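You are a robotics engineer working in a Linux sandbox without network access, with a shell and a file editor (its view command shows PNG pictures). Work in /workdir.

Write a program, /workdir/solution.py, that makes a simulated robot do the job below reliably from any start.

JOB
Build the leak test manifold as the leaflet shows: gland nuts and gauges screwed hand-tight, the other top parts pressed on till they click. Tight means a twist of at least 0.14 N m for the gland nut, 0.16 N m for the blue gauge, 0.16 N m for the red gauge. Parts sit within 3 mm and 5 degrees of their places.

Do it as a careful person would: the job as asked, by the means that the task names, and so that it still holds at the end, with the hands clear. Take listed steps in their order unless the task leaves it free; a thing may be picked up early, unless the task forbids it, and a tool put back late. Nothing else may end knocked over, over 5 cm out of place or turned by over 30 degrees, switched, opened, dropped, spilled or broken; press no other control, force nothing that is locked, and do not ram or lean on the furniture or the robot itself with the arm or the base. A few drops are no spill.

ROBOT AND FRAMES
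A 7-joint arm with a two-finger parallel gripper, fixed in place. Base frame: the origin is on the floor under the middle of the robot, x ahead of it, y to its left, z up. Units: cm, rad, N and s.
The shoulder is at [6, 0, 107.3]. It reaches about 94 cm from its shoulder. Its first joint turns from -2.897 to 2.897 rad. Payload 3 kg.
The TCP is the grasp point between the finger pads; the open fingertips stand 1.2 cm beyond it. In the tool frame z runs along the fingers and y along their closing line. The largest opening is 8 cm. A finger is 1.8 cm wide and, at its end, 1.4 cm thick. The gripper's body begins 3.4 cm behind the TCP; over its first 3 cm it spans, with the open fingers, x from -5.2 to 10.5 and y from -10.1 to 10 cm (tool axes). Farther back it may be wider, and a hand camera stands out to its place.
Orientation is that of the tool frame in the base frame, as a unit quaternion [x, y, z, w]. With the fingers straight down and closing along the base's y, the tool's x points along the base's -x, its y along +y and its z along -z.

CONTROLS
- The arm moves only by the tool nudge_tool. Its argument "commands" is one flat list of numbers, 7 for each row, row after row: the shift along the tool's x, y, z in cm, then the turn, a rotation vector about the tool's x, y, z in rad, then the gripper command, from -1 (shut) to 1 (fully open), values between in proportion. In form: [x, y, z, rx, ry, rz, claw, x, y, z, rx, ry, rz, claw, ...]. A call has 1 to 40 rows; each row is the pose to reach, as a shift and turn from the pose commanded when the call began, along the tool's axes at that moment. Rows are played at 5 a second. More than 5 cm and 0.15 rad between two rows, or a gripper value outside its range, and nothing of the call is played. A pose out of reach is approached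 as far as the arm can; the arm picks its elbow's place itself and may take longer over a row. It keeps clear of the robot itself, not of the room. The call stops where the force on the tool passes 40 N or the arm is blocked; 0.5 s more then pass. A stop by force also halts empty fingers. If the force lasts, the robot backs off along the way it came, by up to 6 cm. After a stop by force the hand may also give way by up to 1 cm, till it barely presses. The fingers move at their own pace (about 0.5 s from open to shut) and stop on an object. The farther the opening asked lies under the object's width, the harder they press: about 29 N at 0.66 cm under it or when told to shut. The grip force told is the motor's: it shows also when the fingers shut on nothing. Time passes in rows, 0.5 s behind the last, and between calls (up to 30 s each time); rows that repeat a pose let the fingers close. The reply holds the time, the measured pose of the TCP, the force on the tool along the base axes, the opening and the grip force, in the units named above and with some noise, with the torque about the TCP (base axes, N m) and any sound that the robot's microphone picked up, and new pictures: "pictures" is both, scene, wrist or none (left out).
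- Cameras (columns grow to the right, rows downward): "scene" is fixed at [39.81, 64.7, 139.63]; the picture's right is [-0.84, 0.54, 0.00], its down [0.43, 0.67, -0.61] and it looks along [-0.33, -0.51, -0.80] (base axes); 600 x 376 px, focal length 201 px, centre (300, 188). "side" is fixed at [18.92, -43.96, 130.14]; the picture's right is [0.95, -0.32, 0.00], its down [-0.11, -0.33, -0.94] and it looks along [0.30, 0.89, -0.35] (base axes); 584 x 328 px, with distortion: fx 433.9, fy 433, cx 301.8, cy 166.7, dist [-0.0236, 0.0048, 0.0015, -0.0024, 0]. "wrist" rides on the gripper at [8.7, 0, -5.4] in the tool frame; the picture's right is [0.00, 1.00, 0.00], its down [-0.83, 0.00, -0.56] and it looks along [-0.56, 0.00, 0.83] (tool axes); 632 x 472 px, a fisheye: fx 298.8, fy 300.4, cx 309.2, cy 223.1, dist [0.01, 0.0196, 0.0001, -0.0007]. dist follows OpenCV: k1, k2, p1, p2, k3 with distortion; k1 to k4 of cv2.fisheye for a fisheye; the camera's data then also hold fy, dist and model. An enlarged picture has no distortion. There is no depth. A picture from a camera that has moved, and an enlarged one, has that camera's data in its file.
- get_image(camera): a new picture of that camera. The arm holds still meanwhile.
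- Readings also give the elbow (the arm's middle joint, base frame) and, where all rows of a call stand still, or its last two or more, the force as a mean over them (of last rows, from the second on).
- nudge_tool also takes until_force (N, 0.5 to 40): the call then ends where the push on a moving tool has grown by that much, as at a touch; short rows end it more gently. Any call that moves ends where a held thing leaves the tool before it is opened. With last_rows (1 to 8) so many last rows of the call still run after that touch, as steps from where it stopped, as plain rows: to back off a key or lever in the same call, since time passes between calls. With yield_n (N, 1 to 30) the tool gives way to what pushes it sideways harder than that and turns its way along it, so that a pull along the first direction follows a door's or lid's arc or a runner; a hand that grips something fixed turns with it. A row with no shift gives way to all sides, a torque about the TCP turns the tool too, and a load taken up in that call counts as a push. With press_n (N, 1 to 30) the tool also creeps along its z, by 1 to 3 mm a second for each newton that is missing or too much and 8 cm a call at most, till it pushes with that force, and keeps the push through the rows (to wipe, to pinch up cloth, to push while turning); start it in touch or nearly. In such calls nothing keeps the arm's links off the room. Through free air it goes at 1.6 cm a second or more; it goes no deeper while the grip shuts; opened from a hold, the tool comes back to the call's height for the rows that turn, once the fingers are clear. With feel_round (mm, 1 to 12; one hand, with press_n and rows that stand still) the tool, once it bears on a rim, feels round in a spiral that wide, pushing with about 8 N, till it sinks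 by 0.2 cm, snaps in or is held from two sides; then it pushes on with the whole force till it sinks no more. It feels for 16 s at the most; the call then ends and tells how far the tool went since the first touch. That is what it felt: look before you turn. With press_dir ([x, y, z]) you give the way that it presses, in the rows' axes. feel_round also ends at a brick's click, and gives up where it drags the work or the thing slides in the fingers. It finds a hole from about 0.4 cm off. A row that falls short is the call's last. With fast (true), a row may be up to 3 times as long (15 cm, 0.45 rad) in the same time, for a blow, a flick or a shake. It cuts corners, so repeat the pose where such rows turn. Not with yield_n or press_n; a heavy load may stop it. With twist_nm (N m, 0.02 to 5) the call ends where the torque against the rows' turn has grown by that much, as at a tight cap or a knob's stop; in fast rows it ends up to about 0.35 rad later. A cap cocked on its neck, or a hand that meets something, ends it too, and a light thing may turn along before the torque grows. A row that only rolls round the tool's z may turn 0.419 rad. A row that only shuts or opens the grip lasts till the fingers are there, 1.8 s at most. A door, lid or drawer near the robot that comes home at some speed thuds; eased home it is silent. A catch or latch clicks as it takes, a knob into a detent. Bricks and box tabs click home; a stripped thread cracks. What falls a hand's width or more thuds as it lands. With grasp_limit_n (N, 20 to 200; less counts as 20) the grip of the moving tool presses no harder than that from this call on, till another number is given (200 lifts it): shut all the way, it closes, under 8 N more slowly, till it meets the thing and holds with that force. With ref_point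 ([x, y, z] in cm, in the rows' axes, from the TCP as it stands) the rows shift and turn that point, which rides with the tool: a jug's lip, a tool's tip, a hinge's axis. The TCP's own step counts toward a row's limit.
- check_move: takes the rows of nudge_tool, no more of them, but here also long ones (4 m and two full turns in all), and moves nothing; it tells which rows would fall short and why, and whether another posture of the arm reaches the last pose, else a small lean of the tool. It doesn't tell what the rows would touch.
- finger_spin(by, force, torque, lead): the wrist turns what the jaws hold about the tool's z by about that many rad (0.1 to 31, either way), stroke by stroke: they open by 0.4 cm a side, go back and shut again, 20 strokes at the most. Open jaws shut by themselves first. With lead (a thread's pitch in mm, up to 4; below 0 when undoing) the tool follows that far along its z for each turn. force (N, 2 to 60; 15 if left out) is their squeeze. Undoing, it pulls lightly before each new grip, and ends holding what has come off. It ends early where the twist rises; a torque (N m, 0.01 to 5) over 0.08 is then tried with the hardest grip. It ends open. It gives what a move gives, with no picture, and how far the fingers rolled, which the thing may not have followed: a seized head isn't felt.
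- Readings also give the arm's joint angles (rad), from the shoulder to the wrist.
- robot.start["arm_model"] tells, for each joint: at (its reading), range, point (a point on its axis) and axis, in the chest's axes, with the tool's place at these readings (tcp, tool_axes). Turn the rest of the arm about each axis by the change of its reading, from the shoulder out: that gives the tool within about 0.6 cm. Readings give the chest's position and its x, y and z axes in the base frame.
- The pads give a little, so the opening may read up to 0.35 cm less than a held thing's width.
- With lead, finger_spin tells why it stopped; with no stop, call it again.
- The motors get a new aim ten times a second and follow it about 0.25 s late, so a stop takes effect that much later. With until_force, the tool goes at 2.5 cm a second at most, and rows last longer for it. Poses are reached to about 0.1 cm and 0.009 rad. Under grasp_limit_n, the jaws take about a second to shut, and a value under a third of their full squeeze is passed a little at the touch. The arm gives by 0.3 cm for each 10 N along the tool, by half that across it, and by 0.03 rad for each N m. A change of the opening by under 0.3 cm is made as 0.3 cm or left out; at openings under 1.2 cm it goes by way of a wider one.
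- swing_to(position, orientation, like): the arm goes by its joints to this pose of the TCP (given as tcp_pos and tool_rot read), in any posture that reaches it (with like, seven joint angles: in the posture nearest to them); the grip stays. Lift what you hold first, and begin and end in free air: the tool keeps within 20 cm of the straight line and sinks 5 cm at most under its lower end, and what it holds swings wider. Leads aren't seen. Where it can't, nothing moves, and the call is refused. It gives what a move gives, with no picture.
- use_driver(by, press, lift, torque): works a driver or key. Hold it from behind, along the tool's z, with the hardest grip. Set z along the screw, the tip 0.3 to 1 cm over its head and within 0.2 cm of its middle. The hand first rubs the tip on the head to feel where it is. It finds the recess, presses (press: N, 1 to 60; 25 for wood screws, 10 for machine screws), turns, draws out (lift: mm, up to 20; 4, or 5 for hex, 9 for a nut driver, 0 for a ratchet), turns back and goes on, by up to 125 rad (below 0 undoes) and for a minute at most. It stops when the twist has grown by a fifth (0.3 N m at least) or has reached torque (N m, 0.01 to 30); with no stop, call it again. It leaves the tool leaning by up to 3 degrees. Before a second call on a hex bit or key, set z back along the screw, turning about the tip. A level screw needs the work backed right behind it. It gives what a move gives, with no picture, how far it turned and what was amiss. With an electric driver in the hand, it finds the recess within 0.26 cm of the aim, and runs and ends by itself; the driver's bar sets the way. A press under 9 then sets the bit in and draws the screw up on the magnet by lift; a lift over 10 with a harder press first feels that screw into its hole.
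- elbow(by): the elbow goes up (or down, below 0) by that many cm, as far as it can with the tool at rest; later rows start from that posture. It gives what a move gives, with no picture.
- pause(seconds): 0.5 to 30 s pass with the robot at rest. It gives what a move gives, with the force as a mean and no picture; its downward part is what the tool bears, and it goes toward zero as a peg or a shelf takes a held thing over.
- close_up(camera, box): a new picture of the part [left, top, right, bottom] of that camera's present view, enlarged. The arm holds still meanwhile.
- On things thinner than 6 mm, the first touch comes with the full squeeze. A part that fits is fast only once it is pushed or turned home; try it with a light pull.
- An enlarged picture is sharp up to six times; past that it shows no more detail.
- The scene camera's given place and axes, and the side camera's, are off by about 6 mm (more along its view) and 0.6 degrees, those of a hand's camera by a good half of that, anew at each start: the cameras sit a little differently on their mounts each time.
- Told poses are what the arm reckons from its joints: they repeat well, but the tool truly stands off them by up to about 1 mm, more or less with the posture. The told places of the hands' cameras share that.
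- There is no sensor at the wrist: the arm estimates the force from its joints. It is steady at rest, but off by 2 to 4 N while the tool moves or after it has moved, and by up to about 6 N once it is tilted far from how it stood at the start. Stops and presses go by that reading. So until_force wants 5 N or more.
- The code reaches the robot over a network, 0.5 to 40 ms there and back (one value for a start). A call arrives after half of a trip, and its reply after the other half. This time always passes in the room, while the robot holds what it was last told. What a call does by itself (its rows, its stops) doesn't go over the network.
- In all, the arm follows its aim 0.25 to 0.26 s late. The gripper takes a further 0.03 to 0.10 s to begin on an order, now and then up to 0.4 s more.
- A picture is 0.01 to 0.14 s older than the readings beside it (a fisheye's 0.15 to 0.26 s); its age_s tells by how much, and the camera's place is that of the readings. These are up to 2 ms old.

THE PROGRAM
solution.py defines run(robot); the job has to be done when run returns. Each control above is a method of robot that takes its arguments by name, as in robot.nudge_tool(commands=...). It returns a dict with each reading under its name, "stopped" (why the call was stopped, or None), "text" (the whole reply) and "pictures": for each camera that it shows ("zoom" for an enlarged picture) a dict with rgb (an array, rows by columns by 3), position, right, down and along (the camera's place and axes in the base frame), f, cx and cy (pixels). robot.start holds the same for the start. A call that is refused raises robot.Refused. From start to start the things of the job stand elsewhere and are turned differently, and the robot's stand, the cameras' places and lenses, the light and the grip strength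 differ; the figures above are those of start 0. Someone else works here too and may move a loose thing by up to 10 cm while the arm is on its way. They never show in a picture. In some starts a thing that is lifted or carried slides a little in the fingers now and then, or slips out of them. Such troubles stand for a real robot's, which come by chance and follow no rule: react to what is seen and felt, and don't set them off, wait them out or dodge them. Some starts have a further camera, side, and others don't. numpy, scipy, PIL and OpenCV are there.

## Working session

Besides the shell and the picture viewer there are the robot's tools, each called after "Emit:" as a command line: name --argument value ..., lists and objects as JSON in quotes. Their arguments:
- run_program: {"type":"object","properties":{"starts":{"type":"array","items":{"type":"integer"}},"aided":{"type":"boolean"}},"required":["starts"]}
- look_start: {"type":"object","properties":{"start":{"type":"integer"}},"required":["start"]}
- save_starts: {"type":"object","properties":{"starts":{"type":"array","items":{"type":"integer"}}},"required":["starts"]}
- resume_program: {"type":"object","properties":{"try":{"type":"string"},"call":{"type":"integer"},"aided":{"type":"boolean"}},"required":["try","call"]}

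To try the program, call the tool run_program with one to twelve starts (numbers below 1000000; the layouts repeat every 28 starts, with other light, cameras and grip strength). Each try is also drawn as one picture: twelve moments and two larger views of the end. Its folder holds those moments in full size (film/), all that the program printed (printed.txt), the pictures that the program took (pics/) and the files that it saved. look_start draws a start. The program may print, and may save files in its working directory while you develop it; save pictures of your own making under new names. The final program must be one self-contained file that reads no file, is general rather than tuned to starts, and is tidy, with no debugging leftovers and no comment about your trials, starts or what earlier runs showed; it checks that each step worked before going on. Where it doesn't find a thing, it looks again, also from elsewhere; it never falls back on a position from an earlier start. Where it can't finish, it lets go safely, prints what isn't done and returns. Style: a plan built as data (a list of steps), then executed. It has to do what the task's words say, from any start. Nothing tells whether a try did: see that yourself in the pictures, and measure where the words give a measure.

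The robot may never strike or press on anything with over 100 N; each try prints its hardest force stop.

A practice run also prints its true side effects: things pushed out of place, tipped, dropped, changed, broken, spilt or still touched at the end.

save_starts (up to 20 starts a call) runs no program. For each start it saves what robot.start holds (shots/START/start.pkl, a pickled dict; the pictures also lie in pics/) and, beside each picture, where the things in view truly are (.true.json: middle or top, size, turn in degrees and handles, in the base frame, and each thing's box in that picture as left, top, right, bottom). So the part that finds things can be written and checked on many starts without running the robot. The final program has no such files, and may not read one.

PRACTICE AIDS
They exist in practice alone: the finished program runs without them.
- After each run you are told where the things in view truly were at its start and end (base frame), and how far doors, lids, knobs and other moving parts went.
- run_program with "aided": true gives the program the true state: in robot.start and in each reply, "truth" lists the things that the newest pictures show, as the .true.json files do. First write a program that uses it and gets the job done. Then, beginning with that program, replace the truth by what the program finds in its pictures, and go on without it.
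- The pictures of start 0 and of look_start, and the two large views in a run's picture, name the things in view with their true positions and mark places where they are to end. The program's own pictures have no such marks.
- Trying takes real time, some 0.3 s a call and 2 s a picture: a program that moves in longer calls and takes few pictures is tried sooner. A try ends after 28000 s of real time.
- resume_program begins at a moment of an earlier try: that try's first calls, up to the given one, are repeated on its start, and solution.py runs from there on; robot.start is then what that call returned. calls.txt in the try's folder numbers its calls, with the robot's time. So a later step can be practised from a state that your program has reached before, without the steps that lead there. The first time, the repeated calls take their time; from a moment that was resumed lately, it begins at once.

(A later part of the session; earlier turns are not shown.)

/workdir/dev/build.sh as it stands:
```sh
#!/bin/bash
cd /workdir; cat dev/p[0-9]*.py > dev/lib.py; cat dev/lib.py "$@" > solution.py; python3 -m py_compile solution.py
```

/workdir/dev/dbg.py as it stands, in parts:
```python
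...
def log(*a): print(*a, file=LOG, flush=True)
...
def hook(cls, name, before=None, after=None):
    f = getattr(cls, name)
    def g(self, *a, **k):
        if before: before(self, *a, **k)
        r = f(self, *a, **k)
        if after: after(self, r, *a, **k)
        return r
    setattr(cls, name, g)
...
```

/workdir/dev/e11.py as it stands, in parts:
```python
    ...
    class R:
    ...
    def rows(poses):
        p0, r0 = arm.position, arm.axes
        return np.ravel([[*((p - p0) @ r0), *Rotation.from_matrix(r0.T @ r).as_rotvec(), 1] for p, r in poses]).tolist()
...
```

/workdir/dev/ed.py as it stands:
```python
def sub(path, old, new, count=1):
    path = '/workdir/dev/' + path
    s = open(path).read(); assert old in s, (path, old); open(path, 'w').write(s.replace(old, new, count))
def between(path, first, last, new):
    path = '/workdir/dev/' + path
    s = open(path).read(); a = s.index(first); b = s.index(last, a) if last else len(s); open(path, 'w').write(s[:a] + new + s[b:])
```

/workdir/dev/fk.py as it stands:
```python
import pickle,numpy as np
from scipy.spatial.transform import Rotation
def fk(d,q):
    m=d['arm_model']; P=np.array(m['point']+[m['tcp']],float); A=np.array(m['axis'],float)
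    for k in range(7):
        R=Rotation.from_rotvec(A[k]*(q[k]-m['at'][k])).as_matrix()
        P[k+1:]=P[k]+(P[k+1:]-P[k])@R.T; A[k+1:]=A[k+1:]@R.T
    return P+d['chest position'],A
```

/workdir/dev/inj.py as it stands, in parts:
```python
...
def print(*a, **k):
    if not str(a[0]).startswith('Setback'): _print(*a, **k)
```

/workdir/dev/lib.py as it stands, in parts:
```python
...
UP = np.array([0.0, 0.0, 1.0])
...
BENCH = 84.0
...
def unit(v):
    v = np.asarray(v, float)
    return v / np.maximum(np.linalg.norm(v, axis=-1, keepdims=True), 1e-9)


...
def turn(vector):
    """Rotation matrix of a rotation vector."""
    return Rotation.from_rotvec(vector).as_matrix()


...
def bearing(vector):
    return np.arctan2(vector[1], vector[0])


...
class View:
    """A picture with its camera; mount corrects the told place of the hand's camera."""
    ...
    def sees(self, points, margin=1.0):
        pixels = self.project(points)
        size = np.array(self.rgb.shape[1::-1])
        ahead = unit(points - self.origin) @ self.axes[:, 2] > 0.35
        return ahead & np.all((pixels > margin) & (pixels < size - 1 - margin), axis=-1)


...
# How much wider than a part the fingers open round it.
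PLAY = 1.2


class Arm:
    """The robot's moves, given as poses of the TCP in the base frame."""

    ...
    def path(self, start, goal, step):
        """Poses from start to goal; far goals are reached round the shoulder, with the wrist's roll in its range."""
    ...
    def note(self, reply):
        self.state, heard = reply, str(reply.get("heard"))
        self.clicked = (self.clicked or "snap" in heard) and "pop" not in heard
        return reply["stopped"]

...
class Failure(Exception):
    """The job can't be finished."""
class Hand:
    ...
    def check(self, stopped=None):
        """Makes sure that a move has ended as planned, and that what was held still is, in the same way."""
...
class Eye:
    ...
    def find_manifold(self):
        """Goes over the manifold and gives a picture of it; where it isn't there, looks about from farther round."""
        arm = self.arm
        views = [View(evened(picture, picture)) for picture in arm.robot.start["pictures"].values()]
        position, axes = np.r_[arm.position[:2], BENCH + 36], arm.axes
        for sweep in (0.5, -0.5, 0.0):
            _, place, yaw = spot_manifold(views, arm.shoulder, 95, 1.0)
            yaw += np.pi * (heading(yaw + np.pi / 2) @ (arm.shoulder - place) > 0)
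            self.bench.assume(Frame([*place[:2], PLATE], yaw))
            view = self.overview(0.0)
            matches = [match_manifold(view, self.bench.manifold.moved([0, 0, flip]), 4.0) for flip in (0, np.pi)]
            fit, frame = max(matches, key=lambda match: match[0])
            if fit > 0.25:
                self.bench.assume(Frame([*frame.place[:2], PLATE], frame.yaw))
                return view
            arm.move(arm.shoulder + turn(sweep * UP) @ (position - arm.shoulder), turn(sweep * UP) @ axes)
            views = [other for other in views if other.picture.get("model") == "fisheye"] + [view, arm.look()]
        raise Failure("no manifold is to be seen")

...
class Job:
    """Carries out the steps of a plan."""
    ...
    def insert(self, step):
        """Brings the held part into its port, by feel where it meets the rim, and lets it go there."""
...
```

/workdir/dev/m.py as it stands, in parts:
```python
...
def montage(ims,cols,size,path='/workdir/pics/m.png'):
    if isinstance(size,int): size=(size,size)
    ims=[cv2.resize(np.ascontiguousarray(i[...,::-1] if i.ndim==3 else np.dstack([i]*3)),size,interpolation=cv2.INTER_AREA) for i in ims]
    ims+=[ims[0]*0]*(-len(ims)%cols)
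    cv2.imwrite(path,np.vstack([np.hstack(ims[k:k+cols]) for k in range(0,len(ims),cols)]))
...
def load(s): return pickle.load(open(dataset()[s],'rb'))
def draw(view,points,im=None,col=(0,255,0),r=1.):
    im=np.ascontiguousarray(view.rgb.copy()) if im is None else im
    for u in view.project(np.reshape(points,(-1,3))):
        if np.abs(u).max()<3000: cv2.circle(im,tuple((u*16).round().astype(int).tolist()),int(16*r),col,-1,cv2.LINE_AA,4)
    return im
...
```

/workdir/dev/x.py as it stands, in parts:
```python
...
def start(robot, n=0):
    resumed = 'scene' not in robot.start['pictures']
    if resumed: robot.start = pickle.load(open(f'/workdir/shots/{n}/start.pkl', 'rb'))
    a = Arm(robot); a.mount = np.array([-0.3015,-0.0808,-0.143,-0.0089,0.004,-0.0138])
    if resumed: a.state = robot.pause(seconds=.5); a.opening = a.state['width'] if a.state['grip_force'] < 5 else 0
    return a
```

```bash
cd /workdir/dev && rm -f ../pics/m.png; python3 - <<'EOF'
import pickle,glob,numpy as np,lib
from m import montage,draw
out=[]
for f in glob.glob('/workdir/shots/*/start.pkl'):
    d=pickle.load(open(f,'rb')); s=int(f.split('/')[-2])
    for k,p in d['pictures'].items():
        v=lib.View(p)
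        zs=[z for z in range(110,170,2) if v.sees(np.array([-15.,16,z]))]
        if zs: out.append((max(zs),s,k,v))
out.sort(key=lambda r:-r[0])
print([(o[:3],o[3].origin.round()) for o in out[:8]])
montage([draw(o[3],np.array([[-15,16,z] for z in (100,110,120,130,140)]+[[-7,30,140]]),r=2) for o in out[:4]],2,(800,470))
EOF
```

```text
[((168, 3048, 'scene'), array([ 40., -65., 140.])), ((168, 3045, 'scene'), array([ 40., -64., 156.])), ((168, 1042, 'scene'), array([ 40., -50., 156.])), ((166, 3020, 'scene'), array([ 40., -64., 156.])), ((162, 3068, 'scene'), array([ 40., -64., 156.])), ((158, 3008, 'scene'), array([  5.,  50., 156.])), ((158, 21, 'scene'), array([ 40., -65., 156.])), ((158, 1032, 'scene'), array([ 40., -65., 156.]))]
```

View /workdir/pics/m.png

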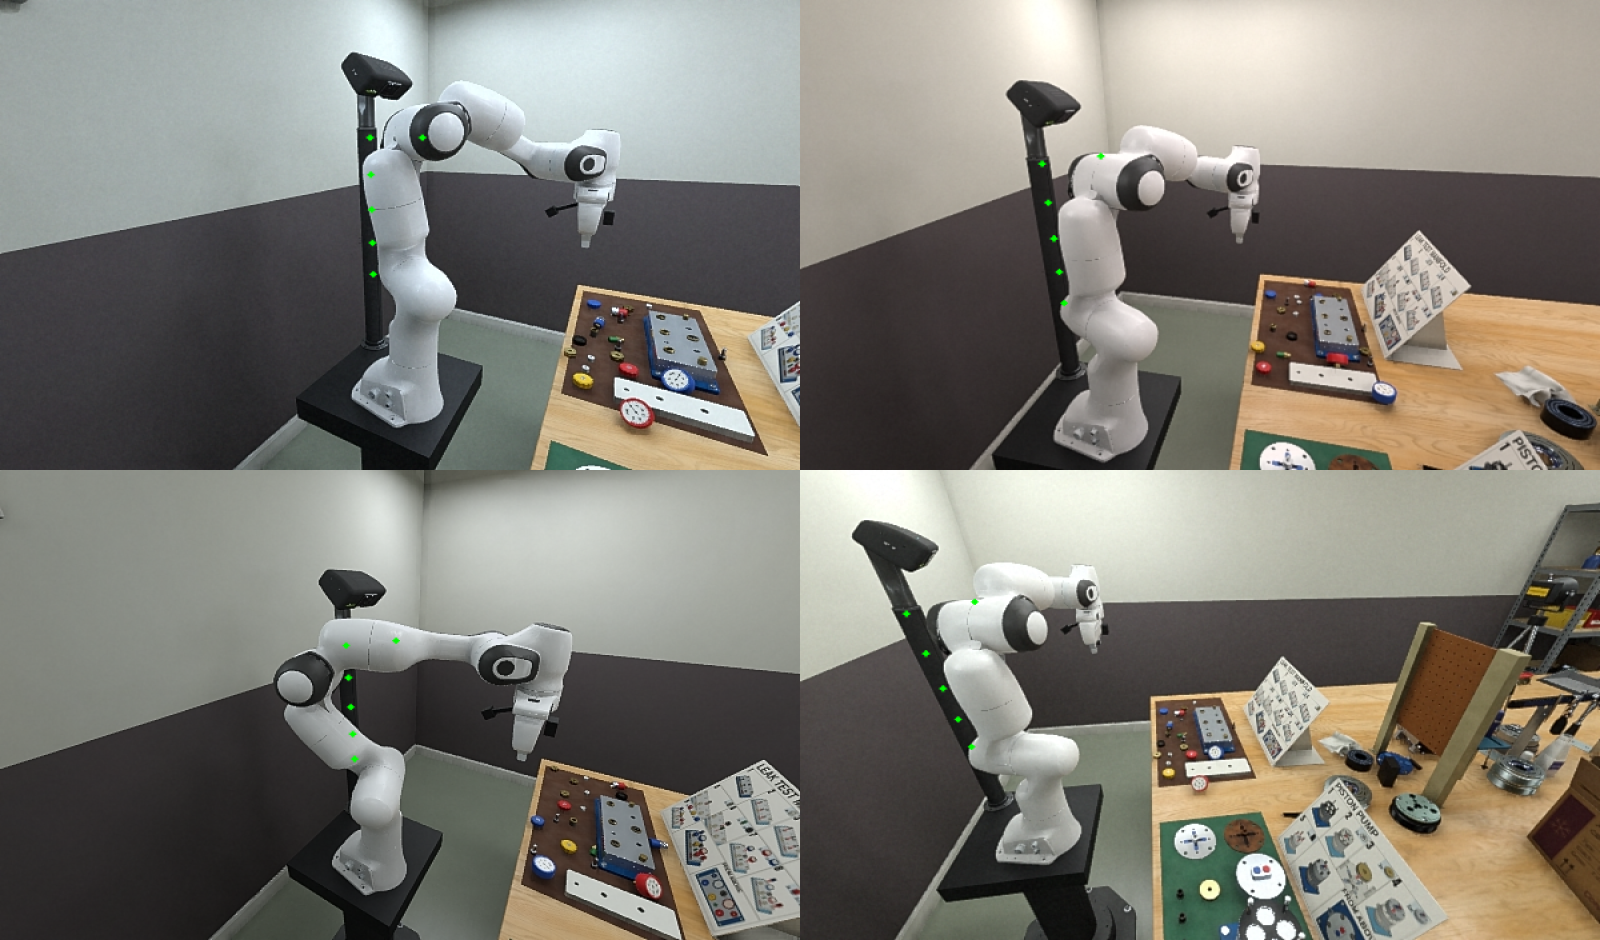

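```bash
cd /workdir; cat > dev/t80.py <<'EOF'
import pickle,glob,numpy as np,collections,os
C='/workdir/dev/startposes.pkl'; S=pickle.load(open(C,'rb')) if os.path.exists(C) else {}
for f in glob.glob('/workdir/shots/*/start.pkl'):
    s=int(f.split('/')[-2])
    if s not in S:
        d=pickle.load(open(f,'rb')); S[s]={k:d[k] for k in ('tcp_pos','joint angles','elbow')}
pickle.dump(S,open(C,'wb'))
by=collections.defaultdict(list); rows=[]
for s,d in S.items():
    p=np.array(d['tcp_pos']); e=np.array(d['elbow']); b=int(np.degrees(np.arctan2(p[1],p[0]-6))); by[s%28].append(b)
    u=(p-e)[:2]; u/=np.linalg.norm(u); m=np.array([-15,16])-e[:2]
    if p[1]>16: rows.append((round(u[0]*m[1]-u[1]*m[0],1),s,s%28,b,d['tcp_pos'],d['joint angles']))
print(len(S),{k:(min(v),max(v)) for k,v in sorted(by.items()) if max(v)>85})
for r in sorted(rows)[:8]: print(*r)
EOF
python3 dev/t80.py; df -h /workdir | tail -1
```

```text
189 {0: (6, 88), 3: (37, 108), 7: (41, 105), 9: (50, 120), 10: (30, 97), 11: (42, 106), 13: (0, 90), 15: (10, 88), 19: (35, 93), 25: (12, 102), 27: (18, 111)}
-1.3 4041 9 120 [-15.91, 37.8, 121.15] [0.621, -0.967, 0.935, 2.053, 0.738, 1.742, 1.428]
10.9 3061 9 105 [-7.64, 47.91, 111.45] [0.833, -0.312, 0.93, 2.152, 0.269, 1.194, 1.637]
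11.3 3051 27 106 [-8.33, 47.12, 119.53] [0.983, -0.319, 0.766, 1.988, 0.223, 1.391, 1.682]
11.6 1063 27 111 [-11.23, 44.62, 112.54] [1.421, -0.278, 0.475, 2.197, 0.136, 1.196, 1.831]
11.9 3031 7 105 [-6.38, 45.84, 118.88] [1.054, -0.361, 0.668, 2.059, 0.225, 1.375, 1.646]
12.0 31 3 100 [-2.78, 48.41, 119.35] [0.728, -0.372, 0.874, 1.99, 0.284, 1.405, 1.513]
12.5 25 25 102 [-3.34, 42.68, 111.23] [1.087, -0.457, 0.62, 2.34, 0.279, 1.197, 1.553]
12.5 3027 3 108 [-7.05, 39.95, 111.46] [1.464, -0.454, 0.375, 2.388, 0.175, 1.185, 1.738]
/dev/vda        252G  4.4G   77G   6% /
```

Emit:
save_starts --starts '[5021,5049,5077,5105,5133,5161,5189,5217,5245,5273,5301,5329,5357,5385,5413,5441,5469,5497,5525,5553]'

```text
shots/5021: start.pkl, pics/000_scene.true.json, pics/000_wrist.true.json, pics/000_side.true.json
shots/5049: start.pkl, pics/000_scene.true.json, pics/000_wrist.true.json, pics/000_side.true.json
shots/5077: start.pkl, pics/000_scene.true.json, pics/000_wrist.true.json, pics/000_side.true.json
shots/5105: start.pkl, pics/000_scene.true.json, pics/000_wrist.true.json, pics/000_side.true.json
shots/5133: start.pkl, pics/000_scene.true.json, pics/000_wrist.true.json, pics/000_side.true.json
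shots/5161: start.pkl, pics/000_scene.true.json, pics/000_wrist.true.json, pics/000_side.true.json
shots/5189: start.pkl, pics/000_scene.true.json, pics/000_wrist.true.json, pics/000_side.true.json
shots/5217: start.pkl, pics/000_scene.true.json, pics/000_wrist.true.json, pics/000_side.true.json
shots/5245: start.pkl, pics/000_scene.true.json, pics/000_wrist.true.json, pics/000_side.true.json
shots/5273: start.pkl, pics/000_scene.true.json, pics/000_wrist.true.json, pics/000_side.true.json
shots/5301: start.pkl, pics/000_scene.true.json, pics/000_wrist.true.json, pics/000_side.true.json
shots/5329: start.pkl, pics/000_scene.true.json, pics/000_wrist.true.json, pics/000_side.true.json
shots/5357: start.pkl, pics/000_scene.true.json, pics/000_wrist.true.json, pics/000_side.true.json
shots/5385: start.pkl, pics/000_scene.true.json, pics/000_wrist.true.json, pics/000_side.true.json
shots/5413: start.pkl, pics/000_scene.true.json, pics/000_wrist.true.json, pics/000_side.true.json
shots/5441: start.pkl, pics/000_scene.true.json, pics/000_wrist.true.json, pics/000_side.true.json
shots/5469: start.pkl, pics/000_scene.true.json, pics/000_wrist.true.json, pics/000_side.true.json
shots/5497: start.pkl, pics/000_scene.true.json, pics/000_wrist.true.json, pics/000_side.true.json
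shots/5525: start.pkl, pics/000_scene.true.json, pics/000_wrist.true.json, pics/000_side.true.json
shots/5553: start.pkl, pics/000_scene.true.json, pics/000_wrist.true.json, pics/000_side.true.json
```

Emit:
save_starts --starts '[5015,5043,5071,5099,5127,5039,5067,5095,5123,5151,5023,5051,5079,5107,5135,5019,5047,5075,5103,5131]'

```text
shots/5015: start.pkl, pics/000_scene.true.json, pics/000_wrist.true.json, pics/000_side.true.json
shots/5043: start.pkl, pics/000_scene.true.json, pics/000_wrist.true.json, pics/000_side.true.json
shots/5071: start.pkl, pics/000_scene.true.json, pics/000_wrist.true.json, pics/000_side.true.json
shots/5099: start.pkl, pics/000_scene.true.json, pics/000_wrist.true.json, pics/000_side.true.json
shots/5127: start.pkl, pics/000_scene.true.json, pics/000_wrist.true.json, pics/000_side.true.json
shots/5039: start.pkl, pics/000_scene.true.json, pics/000_wrist.true.json, pics/000_side.true.json
shots/5067: start.pkl, pics/000_scene.true.json, pics/000_wrist.true.json, pics/000_side.true.json
shots/5095: start.pkl, pics/000_scene.true.json, pics/000_wrist.true.json, pics/000_side.true.json
shots/5123: start.pkl, pics/000_scene.true.json, pics/000_wrist.true.json, pics/000_side.true.json
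shots/5151: start.pkl, pics/000_scene.true.json, pics/000_wrist.true.json, pics/000_side.true.json
shots/5023: start.pkl, pics/000_scene.true.json, pics/000_wrist.true.json, pics/000_side.true.json
shots/5051: start.pkl, pics/000_scene.true.json, pics/000_wrist.true.json, pics/000_side.true.json
shots/5079: start.pkl, pics/000_scene.true.json, pics/000_wrist.true.json, pics/000_side.true.json
shots/5107: start.pkl, pics/000_scene.true.json, pics/000_wrist.true.json, pics/000_side.true.json
shots/5135: start.pkl, pics/000_scene.true.json, pics/000_wrist.true.json, pics/000_side.true.json
shots/5019: start.pkl, pics/000_scene.true.json, pics/000_wrist.true.json, pics/000_side.true.json
shots/5047: start.pkl, pics/000_scene.true.json, pics/000_wrist.true.json, pics/000_side.true.json
shots/5075: start.pkl, pics/000_scene.true.json, pics/000_wrist.true.json, pics/000_side.true.json
shots/5103: start.pkl, pics/000_scene.true.json, pics/000_wrist.true.json, pics/000_side.true.json
shots/5131: start.pkl, pics/000_scene.true.json, pics/000_wrist.true.json, pics/000_side.true.json
```

```bash
cd /workdir && python3 dev/t80.py
```

```text
229 {0: (6, 88), 3: (37, 129), 7: (30, 106), 9: (31, 122), 10: (30, 97), 11: (12, 106), 13: (0, 90), 15: (10, 88), 19: (35, 93), 25: (12, 102), 27: (18, 111)}
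-5.7 5127 3 129 [-22.71, 34.26, 110.36] [0.785, -1.073, 1.1, 2.258, 0.895, 1.571, 1.538]
-1.3 4041 9 120 [-15.91, 37.8, 121.15] [0.621, -0.967, 0.935, 2.053, 0.738, 1.742, 1.428]
3.4 5049 9 122 [-17.15, 36.71, 112.63] [1.176, -0.586, 0.81, 2.309, 0.431, 1.29, 1.768]
9.6 5135 11 102 [-4.87, 48.88, 110.47] [0.562, -0.407, 1.107, 2.154, 0.389, 1.204, 1.489]
10.7 5047 7 106 [-7.97, 47.92, 112.16] [0.831, -0.318, 0.932, 2.136, 0.274, 1.211, 1.641]
10.9 3061 9 105 [-7.64, 47.91, 111.45] [0.833, -0.312, 0.93, 2.152, 0.269, 1.194, 1.637]
11.3 3051 27 106 [-8.33, 47.12, 119.53] [0.983, -0.319, 0.766, 1.988, 0.223, 1.391, 1.682]
11.6 1063 27 111 [-11.23, 44.62, 112.54] [1.421, -0.278, 0.475, 2.197, 0.136, 1.196, 1.831]
```

```bash
cd /workdir/dev && cat > t81.py <<'EOF'
from fk import *
np.set_printoptions(precision=0,suppress=True,linewidth=220)
def body(d,q):
    P,A=fk(d,q); m=d['arm_model']; R=np.array(m['tool_axes']).T
    for k in range(6,-1,-1): R=Rotation.from_rotvec(np.array(m['axis'][k])*(q[k]-m['at'][k])).as_matrix()@R
    knee=P[4]-38.4*A[4]; seg=lambda a,b,r:[(a+t*(b-a),r) for t in np.linspace(0,1,9)]
    return dict(upper=seg(P[1],P[2],6.5)+seg(P[3]-6*A[3],P[3]+6*A[3],6.5),fore=seg(knee,knee+17*A[4],6)+seg(P[4]-20*A[4]+6*A[5],P[4]+8*A[5],3),
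      wrist=seg(P[4]-1*A[5],P[4]+7*A[5],5)+seg(P[7]-24*R[:,2],P[7]-8*R[:,2],5),hand=seg(P[7]+R@[0,-8,-6],P[7]+R@[0,8,-6],3)+seg(P[7]+R@[9,0,-7],P[7],2)),P
for s in (4041,5127,5049,5135,3061):
    d=pickle.load(open(f'/workdir/shots/{s}/start.pkl','rb')); q=np.array(d['joint angles'])
    W=[q,q+[1.0,0,0,0,0,0,0],np.array([2.4,0,1.1,0.5,0,1.4,0.]),np.array([1.2,0,0,.5,0,1.4,0]),np.array([1.2,-.3,0,2.04,0,1.4,0])]
    print(s)
    for a,b in zip(W,W[1:]):
        out=[];far=0
        for t in np.linspace(0,1,7):
            B,P=body(d,a+t*(b-a))
            g={k:min(min(np.hypot(np.hypot(*(p[:2]-[-15,16])),max(p[2]-160,0))-2.5,np.linalg.norm(p-[-13,15,156])-9)-r for p,r in v) for k,v in B.items()}
            k=min(g,key=g.get); out.append('%s %.0f'%(k,g[k])); far=max(far,max(np.hypot(*p[:2])+r for v in B.values() for p,r in v))
        print('  ',out,'far %.0f'%far,P[7])
        if s in (5135,3061): break
EOF
python3 t81.py
```

```text
4041
   ['fore 1', 'wrist 3', 'wrist 3', 'wrist 5', 'wrist 8', 'wrist 11', 'wrist 15'] far 51 [-38.   2. 121.]
   ['wrist 15', 'upper 17', 'upper 17', 'upper 17', 'upper 14', 'upper 10', 'fore 6'] far 55 [-33. -15. 178.]
   ['fore 6', 'fore 3', 'fore 1', 'fore 0', 'fore 1', 'fore 2', 'fore 6'] far 46 [ 21.  39. 178.]
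   ['fore 6', 'fore 6', 'fore 7', 'fore 8', 'fore 8', 'upper 9', 'upper 10'] far 58 [ 23.  43. 121.]
5127
   ['wrist 4', 'wrist 4', 'wrist 6', 'wrist 10', 'wrist 14', 'upper 17', 'upper 17'] far 51 [-38.  -6. 110.]
   ['upper 17', 'upper 17', 'upper 17', 'upper 17', 'upper 15', 'upper 10', 'fore 6'] far 59 [-33. -15. 178.]
   ['fore 6', 'fore 3', 'fore 1', 'fore 0', 'fore 1', 'fore 2', 'fore 6'] far 46 [ 21.  39. 178.]
   ['fore 6', 'fore 6', 'fore 7', 'fore 8', 'fore 8', 'upper 9', 'upper 9'] far 58 [ 23.  43. 121.]
5049
   ['fore -1', 'wrist 2', 'wrist 1', 'wrist 3', 'wrist 7', 'wrist 11', 'wrist 15'] far 51 [-37.   0. 113.]
   ['wrist 15', 'fore 14', 'fore 14', 'fore 13', 'upper 11', 'upper 9', 'fore 6'] far 57 [-33. -15. 178.]
   ['fore 6', 'fore 3', 'fore 1', 'fore 0', 'fore 1', 'fore 2', 'fore 6'] far 46 [ 21.  39. 178.]
   ['fore 6', 'fore 6', 'fore 7', 'fore 8', 'fore 8', 'upper 9', 'upper 9'] far 58 [ 23.  43. 121.]
5135
   ['fore -1', 'fore -4', 'fore -6', 'fore -4', 'fore 0', 'fore 4', 'fore 8'] far 60 [-41.  17. 110.]
3061
   ['fore -0', 'fore -5', 'fore -5', 'fore -4', 'fore -0', 'fore 3', 'fore 7'] far 59 [-42.  14. 111.]
```

```bash
cd /workdir/dev && sed -i 's/^    W=.*/    W=[q,q+[1.0,0,0,-.15,0,0,0],np.array([2.6,-.4,.6,0.8,0,1.4,0.]),np.array([1.2,-.4,0,.8,0,1.4,0]),np.array([1.2,-.4,0,2.1,0,1.44,0])]/' t81.py && python3 t81.py | head -15; grep -n "unwind" *.py | grep "^p"
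```

```text
4041
   ['fore 1', 'wrist 3', 'wrist 3', 'wrist 6', 'wrist 9', 'wrist 12', 'wrist 16'] far 51 [-40.  -1. 126.]
   ['wrist 16', 'upper 17', 'upper 17', 'upper 17', 'upper 17', 'upper 17', 'upper 16'] far 51 [-23. -17. 179.]
   ['upper 16', 'upper 16', 'hand 11', 'hand 8', 'hand 10', 'fore 10', 'fore 9'] far 33 [ 15.  23. 182.]
   ['fore 9', 'fore 7', 'fore 5', 'fore 5', 'fore 6', 'fore 7', 'fore 10'] far 52 [ 22.  40. 122.]
5127
   ['wrist 4', 'wrist 5', 'wrist 8', 'wrist 12', 'wrist 17', 'upper 17', 'upper 17'] far 52 [-42. -10. 115.]
   ['upper 17', 'upper 17', 'upper 17', 'upper 17', 'upper 17', 'upper 17', 'upper 16'] far 55 [-23. -17. 179.]
   ['upper 16', 'upper 16', 'hand 11', 'hand 8', 'hand 10', 'fore 10', 'fore 9'] far 33 [ 15.  23. 182.]
   ['fore 9', 'fore 7', 'fore 5', 'fore 5', 'fore 6', 'fore 7', 'fore 9'] far 52 [ 22.  40. 122.]
5049
   ['fore -1', 'wrist 2', 'wrist 2', 'wrist 4', 'wrist 8', 'wrist 13', 'fore 15'] far 51 [-41.  -2. 119.]
   ['fore 15', 'fore 15', 'fore 15', 'fore 16', 'fore 17', 'upper 17', 'upper 16'] far 53 [-23. -17. 179.]
   ['upper 16', 'upper 16', 'hand 11', 'hand 8', 'hand 10', 'fore 10', 'fore 9'] far 33 [ 15.  23. 182.]
   ['fore 9', 'fore 7', 'fore 5', 'fore 5', 'fore 6', 'fore 7', 'fore 9'] far 52 [ 22.  40. 122.]
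p1_arm.py:155:    def unwind(self, position, axes):
p90_hand.py:49:                self.check(arm.unwind(*high))
```

```bash
cd /workdir && mkdir -p dev/old10 && cp dev/p[0-9]*.py dev/old10/ && python3 - <<'EOF'
import sys; sys.path.insert(0,'dev')
from ed import sub
sub('p1_arm.py','''PLAY = 1.2
''','''PLAY = 1.2
# Where the robot's own mast stands, and the joint angles that take the arm from behind it, upright, to the front.
MAST = np.array([-15.0, 16.0, 0.0])
PAST_MAST = np.array([[2.6, -0.4, 0.6, 0.8, 0, 1.4, 0], [1.1, -0.4, 0, 0.8, 0, 1.4, 0], [1.1, -0.4, 0, 2.1, 0, 1.4, 0]])
''')
sub('p1_arm.py','''    def unwind(self, position, axes):
        """Swings to a pose in the posture with the first joint turned toward it."""
        like = [bearing(position - self.shoulder), 0.0, 0.0, *self.state["joint angles"][3:]]
        orientation = Rotation.from_matrix(axes).as_quat()
        return self.note(self.robot.swing_to(position=position.tolist(), orientation=orientation.tolist(), like=like))
''','''    def swing_to(self, position, axes, like):
        orientation = Rotation.from_matrix(axes).as_quat()
        return self.note(self.robot.swing_to(position=position.tolist(), orientation=orientation.tolist(), like=like))

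    def unwind(self, position, axes):
        """Swings to a pose in the posture with the first joint turned toward it."""
        return self.swing_to(position, axes, [bearing(position - self.shoulder), 0, 0, *self.state["joint angles"][3:]])

    def pose_at(self, angles):
        """The TCP's pose at these joint angles."""
        model = self.robot.start["arm_model"]
        position, axes = np.array(model["tcp"]), np.array(model["tool_axes"]).T
        for k in reversed(range(len(angles))):
            joint = turn((angles[k] - model["at"][k]) * unit(model["axis"][k]))
            position, axes = model["point"][k] + joint @ (position - model["point"][k]), joint @ axes
        return position + self.robot.start["chest position"], axes

    def unhook(self):
        """Frees an arm that reaches round behind the robot's mast; tells why it stopped, if it did."""
        elbow, angles = np.array(self.state["elbow"]), np.array(self.state["joint angles"])
        if self.position[1] > MAST[1] and unit(np.cross(UP, self.position - elbow)) @ (MAST - elbow) < 6.5:
            way = [angles, angles + [1.0, 0, 0, -0.15, 0, 0, 0], *PAST_MAST]
            for like in chain(*(np.linspace(first, last, 4)[1:] for first, last in zip(way, way[1:]))):
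                with suppress(self.robot.Refused):
                    if self.swing_to(*self.pose_at(like), like.tolist()):
                        return self.state["stopped"]
        return None
''')
sub('p91_eye.py','''        position, axes = np.r_[arm.position[:2], BENCH + 36], arm.axes
''','''        self.hand.check(arm.unhook())
        position, axes = np.r_[arm.position[:2], BENCH + 36], arm.axes
''')
EOF
cat > dev/e10.py <<'EOF'


hook(Arm, 'swing_to', lambda a, p, r, like: log('  swing', p, np.array(like)), lambda a, r, *x: log('     ->', r, a.position, np.array(a.state['joint angles'])))
def stop(j, s): raise Failure('test')
Job.carry_out = stop
ATTEMPTS = 2
EOF
dev/build.sh dev/dbg.py dev/e10.py; awk 'length>120' dev/lib.py
```

```text
(no output)
```

Emit:
run_program --starts '[4041,5127,5049,5135,1063]' --aided true

```text
start 4041: the program ran to its end; ended at 71 s after 33 calls; force stops 0; side effects: none; picture: runs/057_start4041/film.png
truly, at the start (base frame, cm): valve seat middle [8.0, 50.1, 84.8], turned 81.0 degrees; valve spindle middle [-2.5, 62.5, 85.9], turned -25.0 degrees; valve seat middle [0.2, 53.4, 84.8], turned -29.0 degrees; valve spindle middle [25.3, 31.8, 85.9], turned -76.0 degrees; valve seat middle [16.6, 48.2, 84.8], turned -44.0 degrees; valve spindle middle [19.6, 51.8, 85.9], turned 88.0 degrees; gauze strainer middle [-8.0, 63.4, 85.3], turned 13.0 degrees; gland nut middle [4.0, 66.7, 84.9], turned -75.0 degrees; gland nut middle [21.5, 73.0, 84.9], turned 72.0 degrees; gland nut middle [-3.7, 75.9, 84.9], turned 130.0 degrees; sight ring middle [-4.4, 68.0, 84.9], turned -41.0 degrees; safety vent middle [26.3, 70.0, 84.9], turned 160.0 degrees; blue gauge middle [34.9, 55.6, 86.4], turned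 -52.0 degrees; red gauge middle [44.5, 44.5, 86.6], turned 46.0 degrees; blue coupler middle [3.6, 75.3, 85.4], turned 66.0 degrees; red coupler middle [3.6, 58.6, 85.5], turned -79.0 degrees
truly, at the end (base frame, cm): valve seat middle [8.0, 50.1, 84.8], turned 81.0 degrees; valve spindle middle [-2.5, 62.5, 85.9], turned -25.0 degrees; valve seat middle [0.2, 53.4, 84.8], turned -29.0 degrees; valve spindle middle [25.3, 31.8, 85.9], turned -76.0 degrees; valve seat middle [16.6, 48.2, 84.8], turned -44.0 degrees; valve spindle middle [19.6, 51.8, 85.9], turned 88.0 degrees; gauze strainer middle [-8.0, 63.4, 85.3], turned 13.0 degrees; gland nut middle [4.0, 66.7, 84.9], turned -75.0 degrees; gland nut middle [21.5, 73.0, 84.9], turned 72.0 degrees; gland nut middle [-3.7, 75.9, 84.9], turned 130.0 degrees; sight ring middle [-4.4, 68.0, 84.9], turned -41.0 degrees; safety vent middle [26.3, 70.0, 84.9], turned 160.0 degrees; blue gauge middle [34.9, 55.6, 86.4], turned -52.0 degrees; red gauge middle [44.5, 44.5, 86.6], turned 46.0 degrees; blue coupler middle [3.6, 75.3, 85.4], turned 66.0 degrees; red coupler middle [3.6, 58.6, 85.5], turned -79.0 degrees
Not done, as test: valve seat, valve seat, valve seat, valve spindle, valve spindle, valve spindle, gland nut, gland nut, gland nut, gauze strainer, safety vent, sight ring, blue gauge, red gauge, blue coupler, red coupler, blue handwheel, yellow handwheel, red handwheel

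start 5127: the program ran to its end; ended at 70 s after 34 calls; force stops 0; side effects: none; picture: runs/057_start5127/film.png
truly, at the start (base frame, cm): valve seat middle [-0.3, 55.6, 84.8], turned -86.0 degrees; valve seat middle [-3.1, 75.2, 84.8], turned -51.0 degrees; valve spindle middle [27.9, 40.3, 85.9], turned -151.0 degrees; valve seat middle [5.7, 49.7, 84.8], turned 48.0 degrees; valve spindle middle [7.6, 43.0, 85.9], turned -148.0 degrees; gauze strainer middle [-11.3, 58.1, 85.3], turned 136.0 degrees; gland nut middle [-13.3, 66.1, 84.9], turned 10.0 degrees; gland nut middle [3.1, 46.7, 84.9], turned -57.0 degrees; gland nut middle [15.0, 66.6, 84.9], turned 169.0 degrees; sight ring middle [-3.9, 67.2, 84.9], turned 7.0 degrees; safety vent middle [28.2, 53.1, 84.9], turned 160.0 degrees; blue gauge middle [38.4, 44.8, 86.4], turned -73.0 degrees; red gauge middle [21.1, 22.8, 86.4], turned 160.0 degrees; blue coupler middle [-6.0, 59.5, 85.4], turned 106.0 degrees; red coupler middle [-3.6, 47.3, 85.5], turned -129.0 degrees; blue handwheel middle [3.5, 70.8, 85.2], turned 8.0 degrees
truly, at the end (base frame, cm): valve seat middle [-0.3, 55.6, 84.8], turned -86.0 degrees; valve spindle middle [23.5, 59.2, 85.9], turned -31.0 degrees; valve seat middle [-3.1, 75.2, 84.8], turned -51.0 degrees; valve spindle middle [27.9, 40.3, 85.9], turned -151.0 degrees; valve seat middle [5.7, 49.7, 84.8], turned 48.0 degrees; valve spindle middle [7.6, 43.0, 85.9], turned -148.0 degrees; gauze strainer middle [-11.3, 58.1, 85.3], turned 136.0 degrees; gland nut middle [-13.3, 66.1, 84.9], turned 10.0 degrees; gland nut middle [3.1, 46.7, 84.9], turned -57.0 degrees; gland nut middle [15.0, 66.6, 84.9], turned 169.0 degrees; sight ring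 middle [-3.9, 67.2, 84.9], turned 7.0 degrees; safety vent middle [28.2, 53.1, 84.9], turned 160.0 degrees; blue gauge middle [38.4, 44.8, 86.4], turned -73.0 degrees; red gauge middle [21.1, 22.8, 86.4], turned 160.0 degrees; blue coupler middle [-6.0, 59.5, 85.4], turned 106.0 degrees; red coupler middle [-3.6, 47.3, 85.5], turned -129.0 degrees
Not done, as test: valve seat, valve seat, valve seat, valve spindle, valve spindle, valve spindle, gland nut, gland nut, gland nut, gauze strainer, safety vent, sight ring, blue gauge, red gauge, blue coupler, red coupler, blue handwheel, yellow handwheel, red handwheel

start 5049: the program ran to its end; ended at 72 s after 33 calls; force stops 0; side effects: none; picture: runs/057_start5049/film.png
truly, at the start (base frame, cm): valve seat middle [8.1, 50.1, 84.8], turned 81.0 degrees; valve spindle middle [-2.5, 62.5, 85.9], turned -25.0 degrees; valve seat middle [0.2, 53.4, 84.8], turned -29.0 degrees; valve spindle middle [25.3, 31.8, 85.9], turned -76.0 degrees; valve seat middle [16.6, 48.2, 84.8], turned -44.0 degrees; valve spindle middle [19.6, 51.8, 85.9], turned 88.0 degrees; gauze strainer middle [-7.9, 63.4, 85.3], turned 13.0 degrees; gland nut middle [4.0, 66.7, 84.9], turned -75.0 degrees; gland nut middle [21.5, 73.0, 84.9], turned 72.0 degrees; gland nut middle [-3.7, 75.9, 84.9], turned 130.0 degrees; sight ring middle [-4.4, 68.0, 84.9], turned -41.0 degrees; safety vent middle [26.3, 70.0, 84.9], turned 160.0 degrees; blue gauge middle [34.9, 55.6, 86.4], turned -52.0 degrees; red gauge middle [44.5, 44.5, 86.6], turned 46.0 degrees; blue coupler middle [3.7, 75.3, 85.4], turned 66.0 degrees; red coupler middle [3.7, 58.6, 85.5], turned -79.0 degrees
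truly, at the end (base frame, cm): valve seat middle [8.1, 50.1, 84.8], turned 81.0 degrees; valve spindle middle [-2.5, 62.5, 85.9], turned -25.0 degrees; valve seat middle [0.2, 53.4, 84.8], turned -29.0 degrees; valve spindle middle [25.3, 31.8, 85.9], turned -76.0 degrees; valve seat middle [16.6, 48.2, 84.8], turned -44.0 degrees; valve spindle middle [19.6, 51.8, 85.9], turned 88.0 degrees; gauze strainer middle [-7.9, 63.4, 85.3], turned 13.0 degrees; gland nut middle [4.0, 66.7, 84.9], turned -75.0 degrees; gland nut middle [21.5, 73.0, 84.9], turned 72.0 degrees; gland nut middle [-3.7, 75.9, 84.9], turned 130.0 degrees; sight ring middle [-4.4, 68.0, 84.9], turned -41.0 degrees; safety vent middle [26.3, 70.0, 84.9], turned 160.0 degrees; blue gauge middle [34.9, 55.6, 86.4], turned -52.0 degrees; red gauge middle [44.5, 44.5, 86.6], turned 46.0 degrees; blue coupler middle [3.7, 75.3, 85.4], turned 66.0 degrees; red coupler middle [3.7, 58.6, 85.5], turned -79.0 degrees
Not done, as test: valve seat, valve seat, valve seat, valve spindle, valve spindle, valve spindle, gland nut, gland nut, gland nut, gauze strainer, safety vent, sight ring, blue gauge, red gauge, blue coupler, red coupler, blue handwheel, yellow handwheel, red handwheel

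start 5135: the program ran to its end; ended at 66 s after 25 calls; force stops 0; side effects: none; picture: runs/057_start5135/film.png
truly, at the start (base frame, cm): valve seat middle [17.1, 42.9, 84.8], turned 71.0 degrees; valve spindle middle [23.4, 34.4, 85.9], turned -34.0 degrees; valve seat middle [67.2, 52.6, 84.8], turned 50.0 degrees; valve spindle middle [38.2, 33.3, 85.9], turned 15.0 degrees; valve seat middle [62.7, 52.6, 84.8], turned 134.0 degrees; valve spindle middle [45.7, 43.5, 85.9], turned -41.0 degrees; gauze strainer middle [28.7, 23.3, 85.3], turned -118.0 degrees; gland nut middle [20.5, 38.5, 84.9], turned -101.0 degrees; gland nut middle [30.3, 34.6, 84.9], turned -122.0 degrees; gland nut middle [29.6, 16.9, 84.9], turned 1.0 degrees; sight ring middle [25.9, 27.0, 84.9], turned -127.0 degrees; safety vent middle [68.6, 57.6, 84.9], turned 132.0 degrees; blue gauge middle [51.0, 62.3, 86.4], turned -96.0 degrees; red gauge middle [56.9, 48.0, 86.4], turned -98.0 degrees; blue coupler middle [39.2, 22.3, 85.4], turned -10.0 degrees; red coupler middle [35.1, 28.0, 85.5], turned -7.0 degrees
truly, at the end (base frame, cm): valve seat middle [17.1, 42.9, 84.8], turned 71.0 degrees; valve spindle middle [23.4, 34.4, 85.9], turned -34.0 degrees; valve seat middle [67.2, 52.6, 84.8], turned 50.0 degrees; valve spindle middle [38.2, 33.3, 85.9], turned 15.0 degrees; valve seat middle [62.7, 52.6, 84.8], turned 134.0 degrees; valve spindle middle [45.7, 43.5, 85.9], turned -41.0 degrees; gauze strainer middle [28.7, 23.3, 85.3], turned -118.0 degrees; gland nut middle [20.5, 38.5, 84.9], turned -101.0 degrees; gland nut middle [30.3, 34.6, 84.9], turned -122.0 degrees; gland nut middle [29.6, 16.9, 84.9], turned 1.0 degrees; sight ring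 middle [25.9, 27.0, 84.9], turned -127.0 degrees; safety vent middle [68.6, 57.6, 84.9], turned 132.0 degrees; blue gauge middle [51.0, 62.3, 86.4], turned -96.0 degrees; red gauge middle [56.9, 48.0, 86.4], turned -98.0 degrees; blue coupler middle [39.2, 22.3, 85.4], turned -10.0 degrees; red coupler middle [35.1, 28.0, 85.5], turned -7.0 degrees
Not done, as test: valve seat, valve seat, valve seat, valve spindle, valve spindle, valve spindle, gland nut, gland nut, gland nut, gauze strainer, safety vent, sight ring, blue gauge, red gauge, blue coupler, red coupler, blue handwheel, yellow handwheel, red handwheel

start 1063: the program ran to its end; ended at 56 s after 21 calls; force stops 0; side effects: none; picture: runs/057_start1063/film.png
truly, at the start (base frame, cm): valve seat middle [21.6, 66.5, 84.8], turned -128.0 degrees; valve spindle middle [36.1, 21.1, 85.9], turned -40.0 degrees; valve seat middle [26.4, 40.6, 84.8], turned 26.0 degrees; valve spindle middle [15.4, 48.2, 85.9], turned 32.0 degrees; valve seat middle [36.1, 59.0, 84.8], turned 59.0 degrees; valve spindle middle [26.7, 28.0, 85.9], turned -93.0 degrees; gauze strainer middle [10.8, 58.0, 85.3], turned -123.0 degrees; gland nut middle [7.2, 54.6, 84.9], turned -129.0 degrees; gland nut middle [18.3, 54.1, 84.9], turned 20.0 degrees; gland nut middle [25.1, 61.8, 84.9], turned -50.0 degrees; sight ring middle [29.7, 37.5, 84.9], turned -29.0 degrees; safety vent middle [24.5, 35.5, 84.9], turned 45.0 degrees; blue gauge middle [50.8, 37.2, 86.4], turned -40.0 degrees; red gauge middle [35.7, 31.6, 86.4], turned -86.0 degrees; blue coupler middle [47.6, 48.1, 85.4], turned -87.0 degrees; red coupler middle [20.6, 39.2, 85.5], turned 28.0 degrees
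truly, at the end (base frame, cm): valve seat middle [21.6, 66.5, 84.8], turned -128.0 degrees; valve spindle middle [36.1, 21.1, 85.9], turned -40.0 degrees; valve seat middle [26.4, 40.6, 84.8], turned 26.0 degrees; valve spindle middle [15.4, 48.2, 85.9], turned 32.0 degrees; valve seat middle [36.1, 59.0, 84.8], turned 59.0 degrees; valve spindle middle [26.7, 28.0, 85.9], turned -93.0 degrees; gauze strainer middle [10.8, 58.0, 85.3], turned -123.0 degrees; gland nut middle [7.2, 54.6, 84.9], turned -129.0 degrees; gland nut middle [18.3, 54.1, 84.9], turned 20.0 degrees; gland nut middle [25.1, 61.8, 84.9], turned -50.0 degrees; sight ring middle [29.7, 37.5, 84.9], turned -29.0 degrees; safety vent middle [24.5, 35.5, 84.9], turned 45.0 degrees; blue gauge middle [50.8, 37.2, 86.4], turned -40.0 degrees; red gauge middle [35.7, 31.6, 86.4], turned -86.0 degrees; blue coupler middle [47.6, 48.1, 85.4], turned -87.0 degrees; red coupler middle [20.6, 39.2, 85.5], turned 28.0 degrees
Not done, as test: valve seat, valve seat, valve seat, valve spindle, valve spindle, valve spindle, gland nut, gland nut, gland nut, gauze strainer, safety vent, sight ring, blue gauge, red gauge, blue coupler, red coupler, blue handwheel, yellow handwheel, red handwheel
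```

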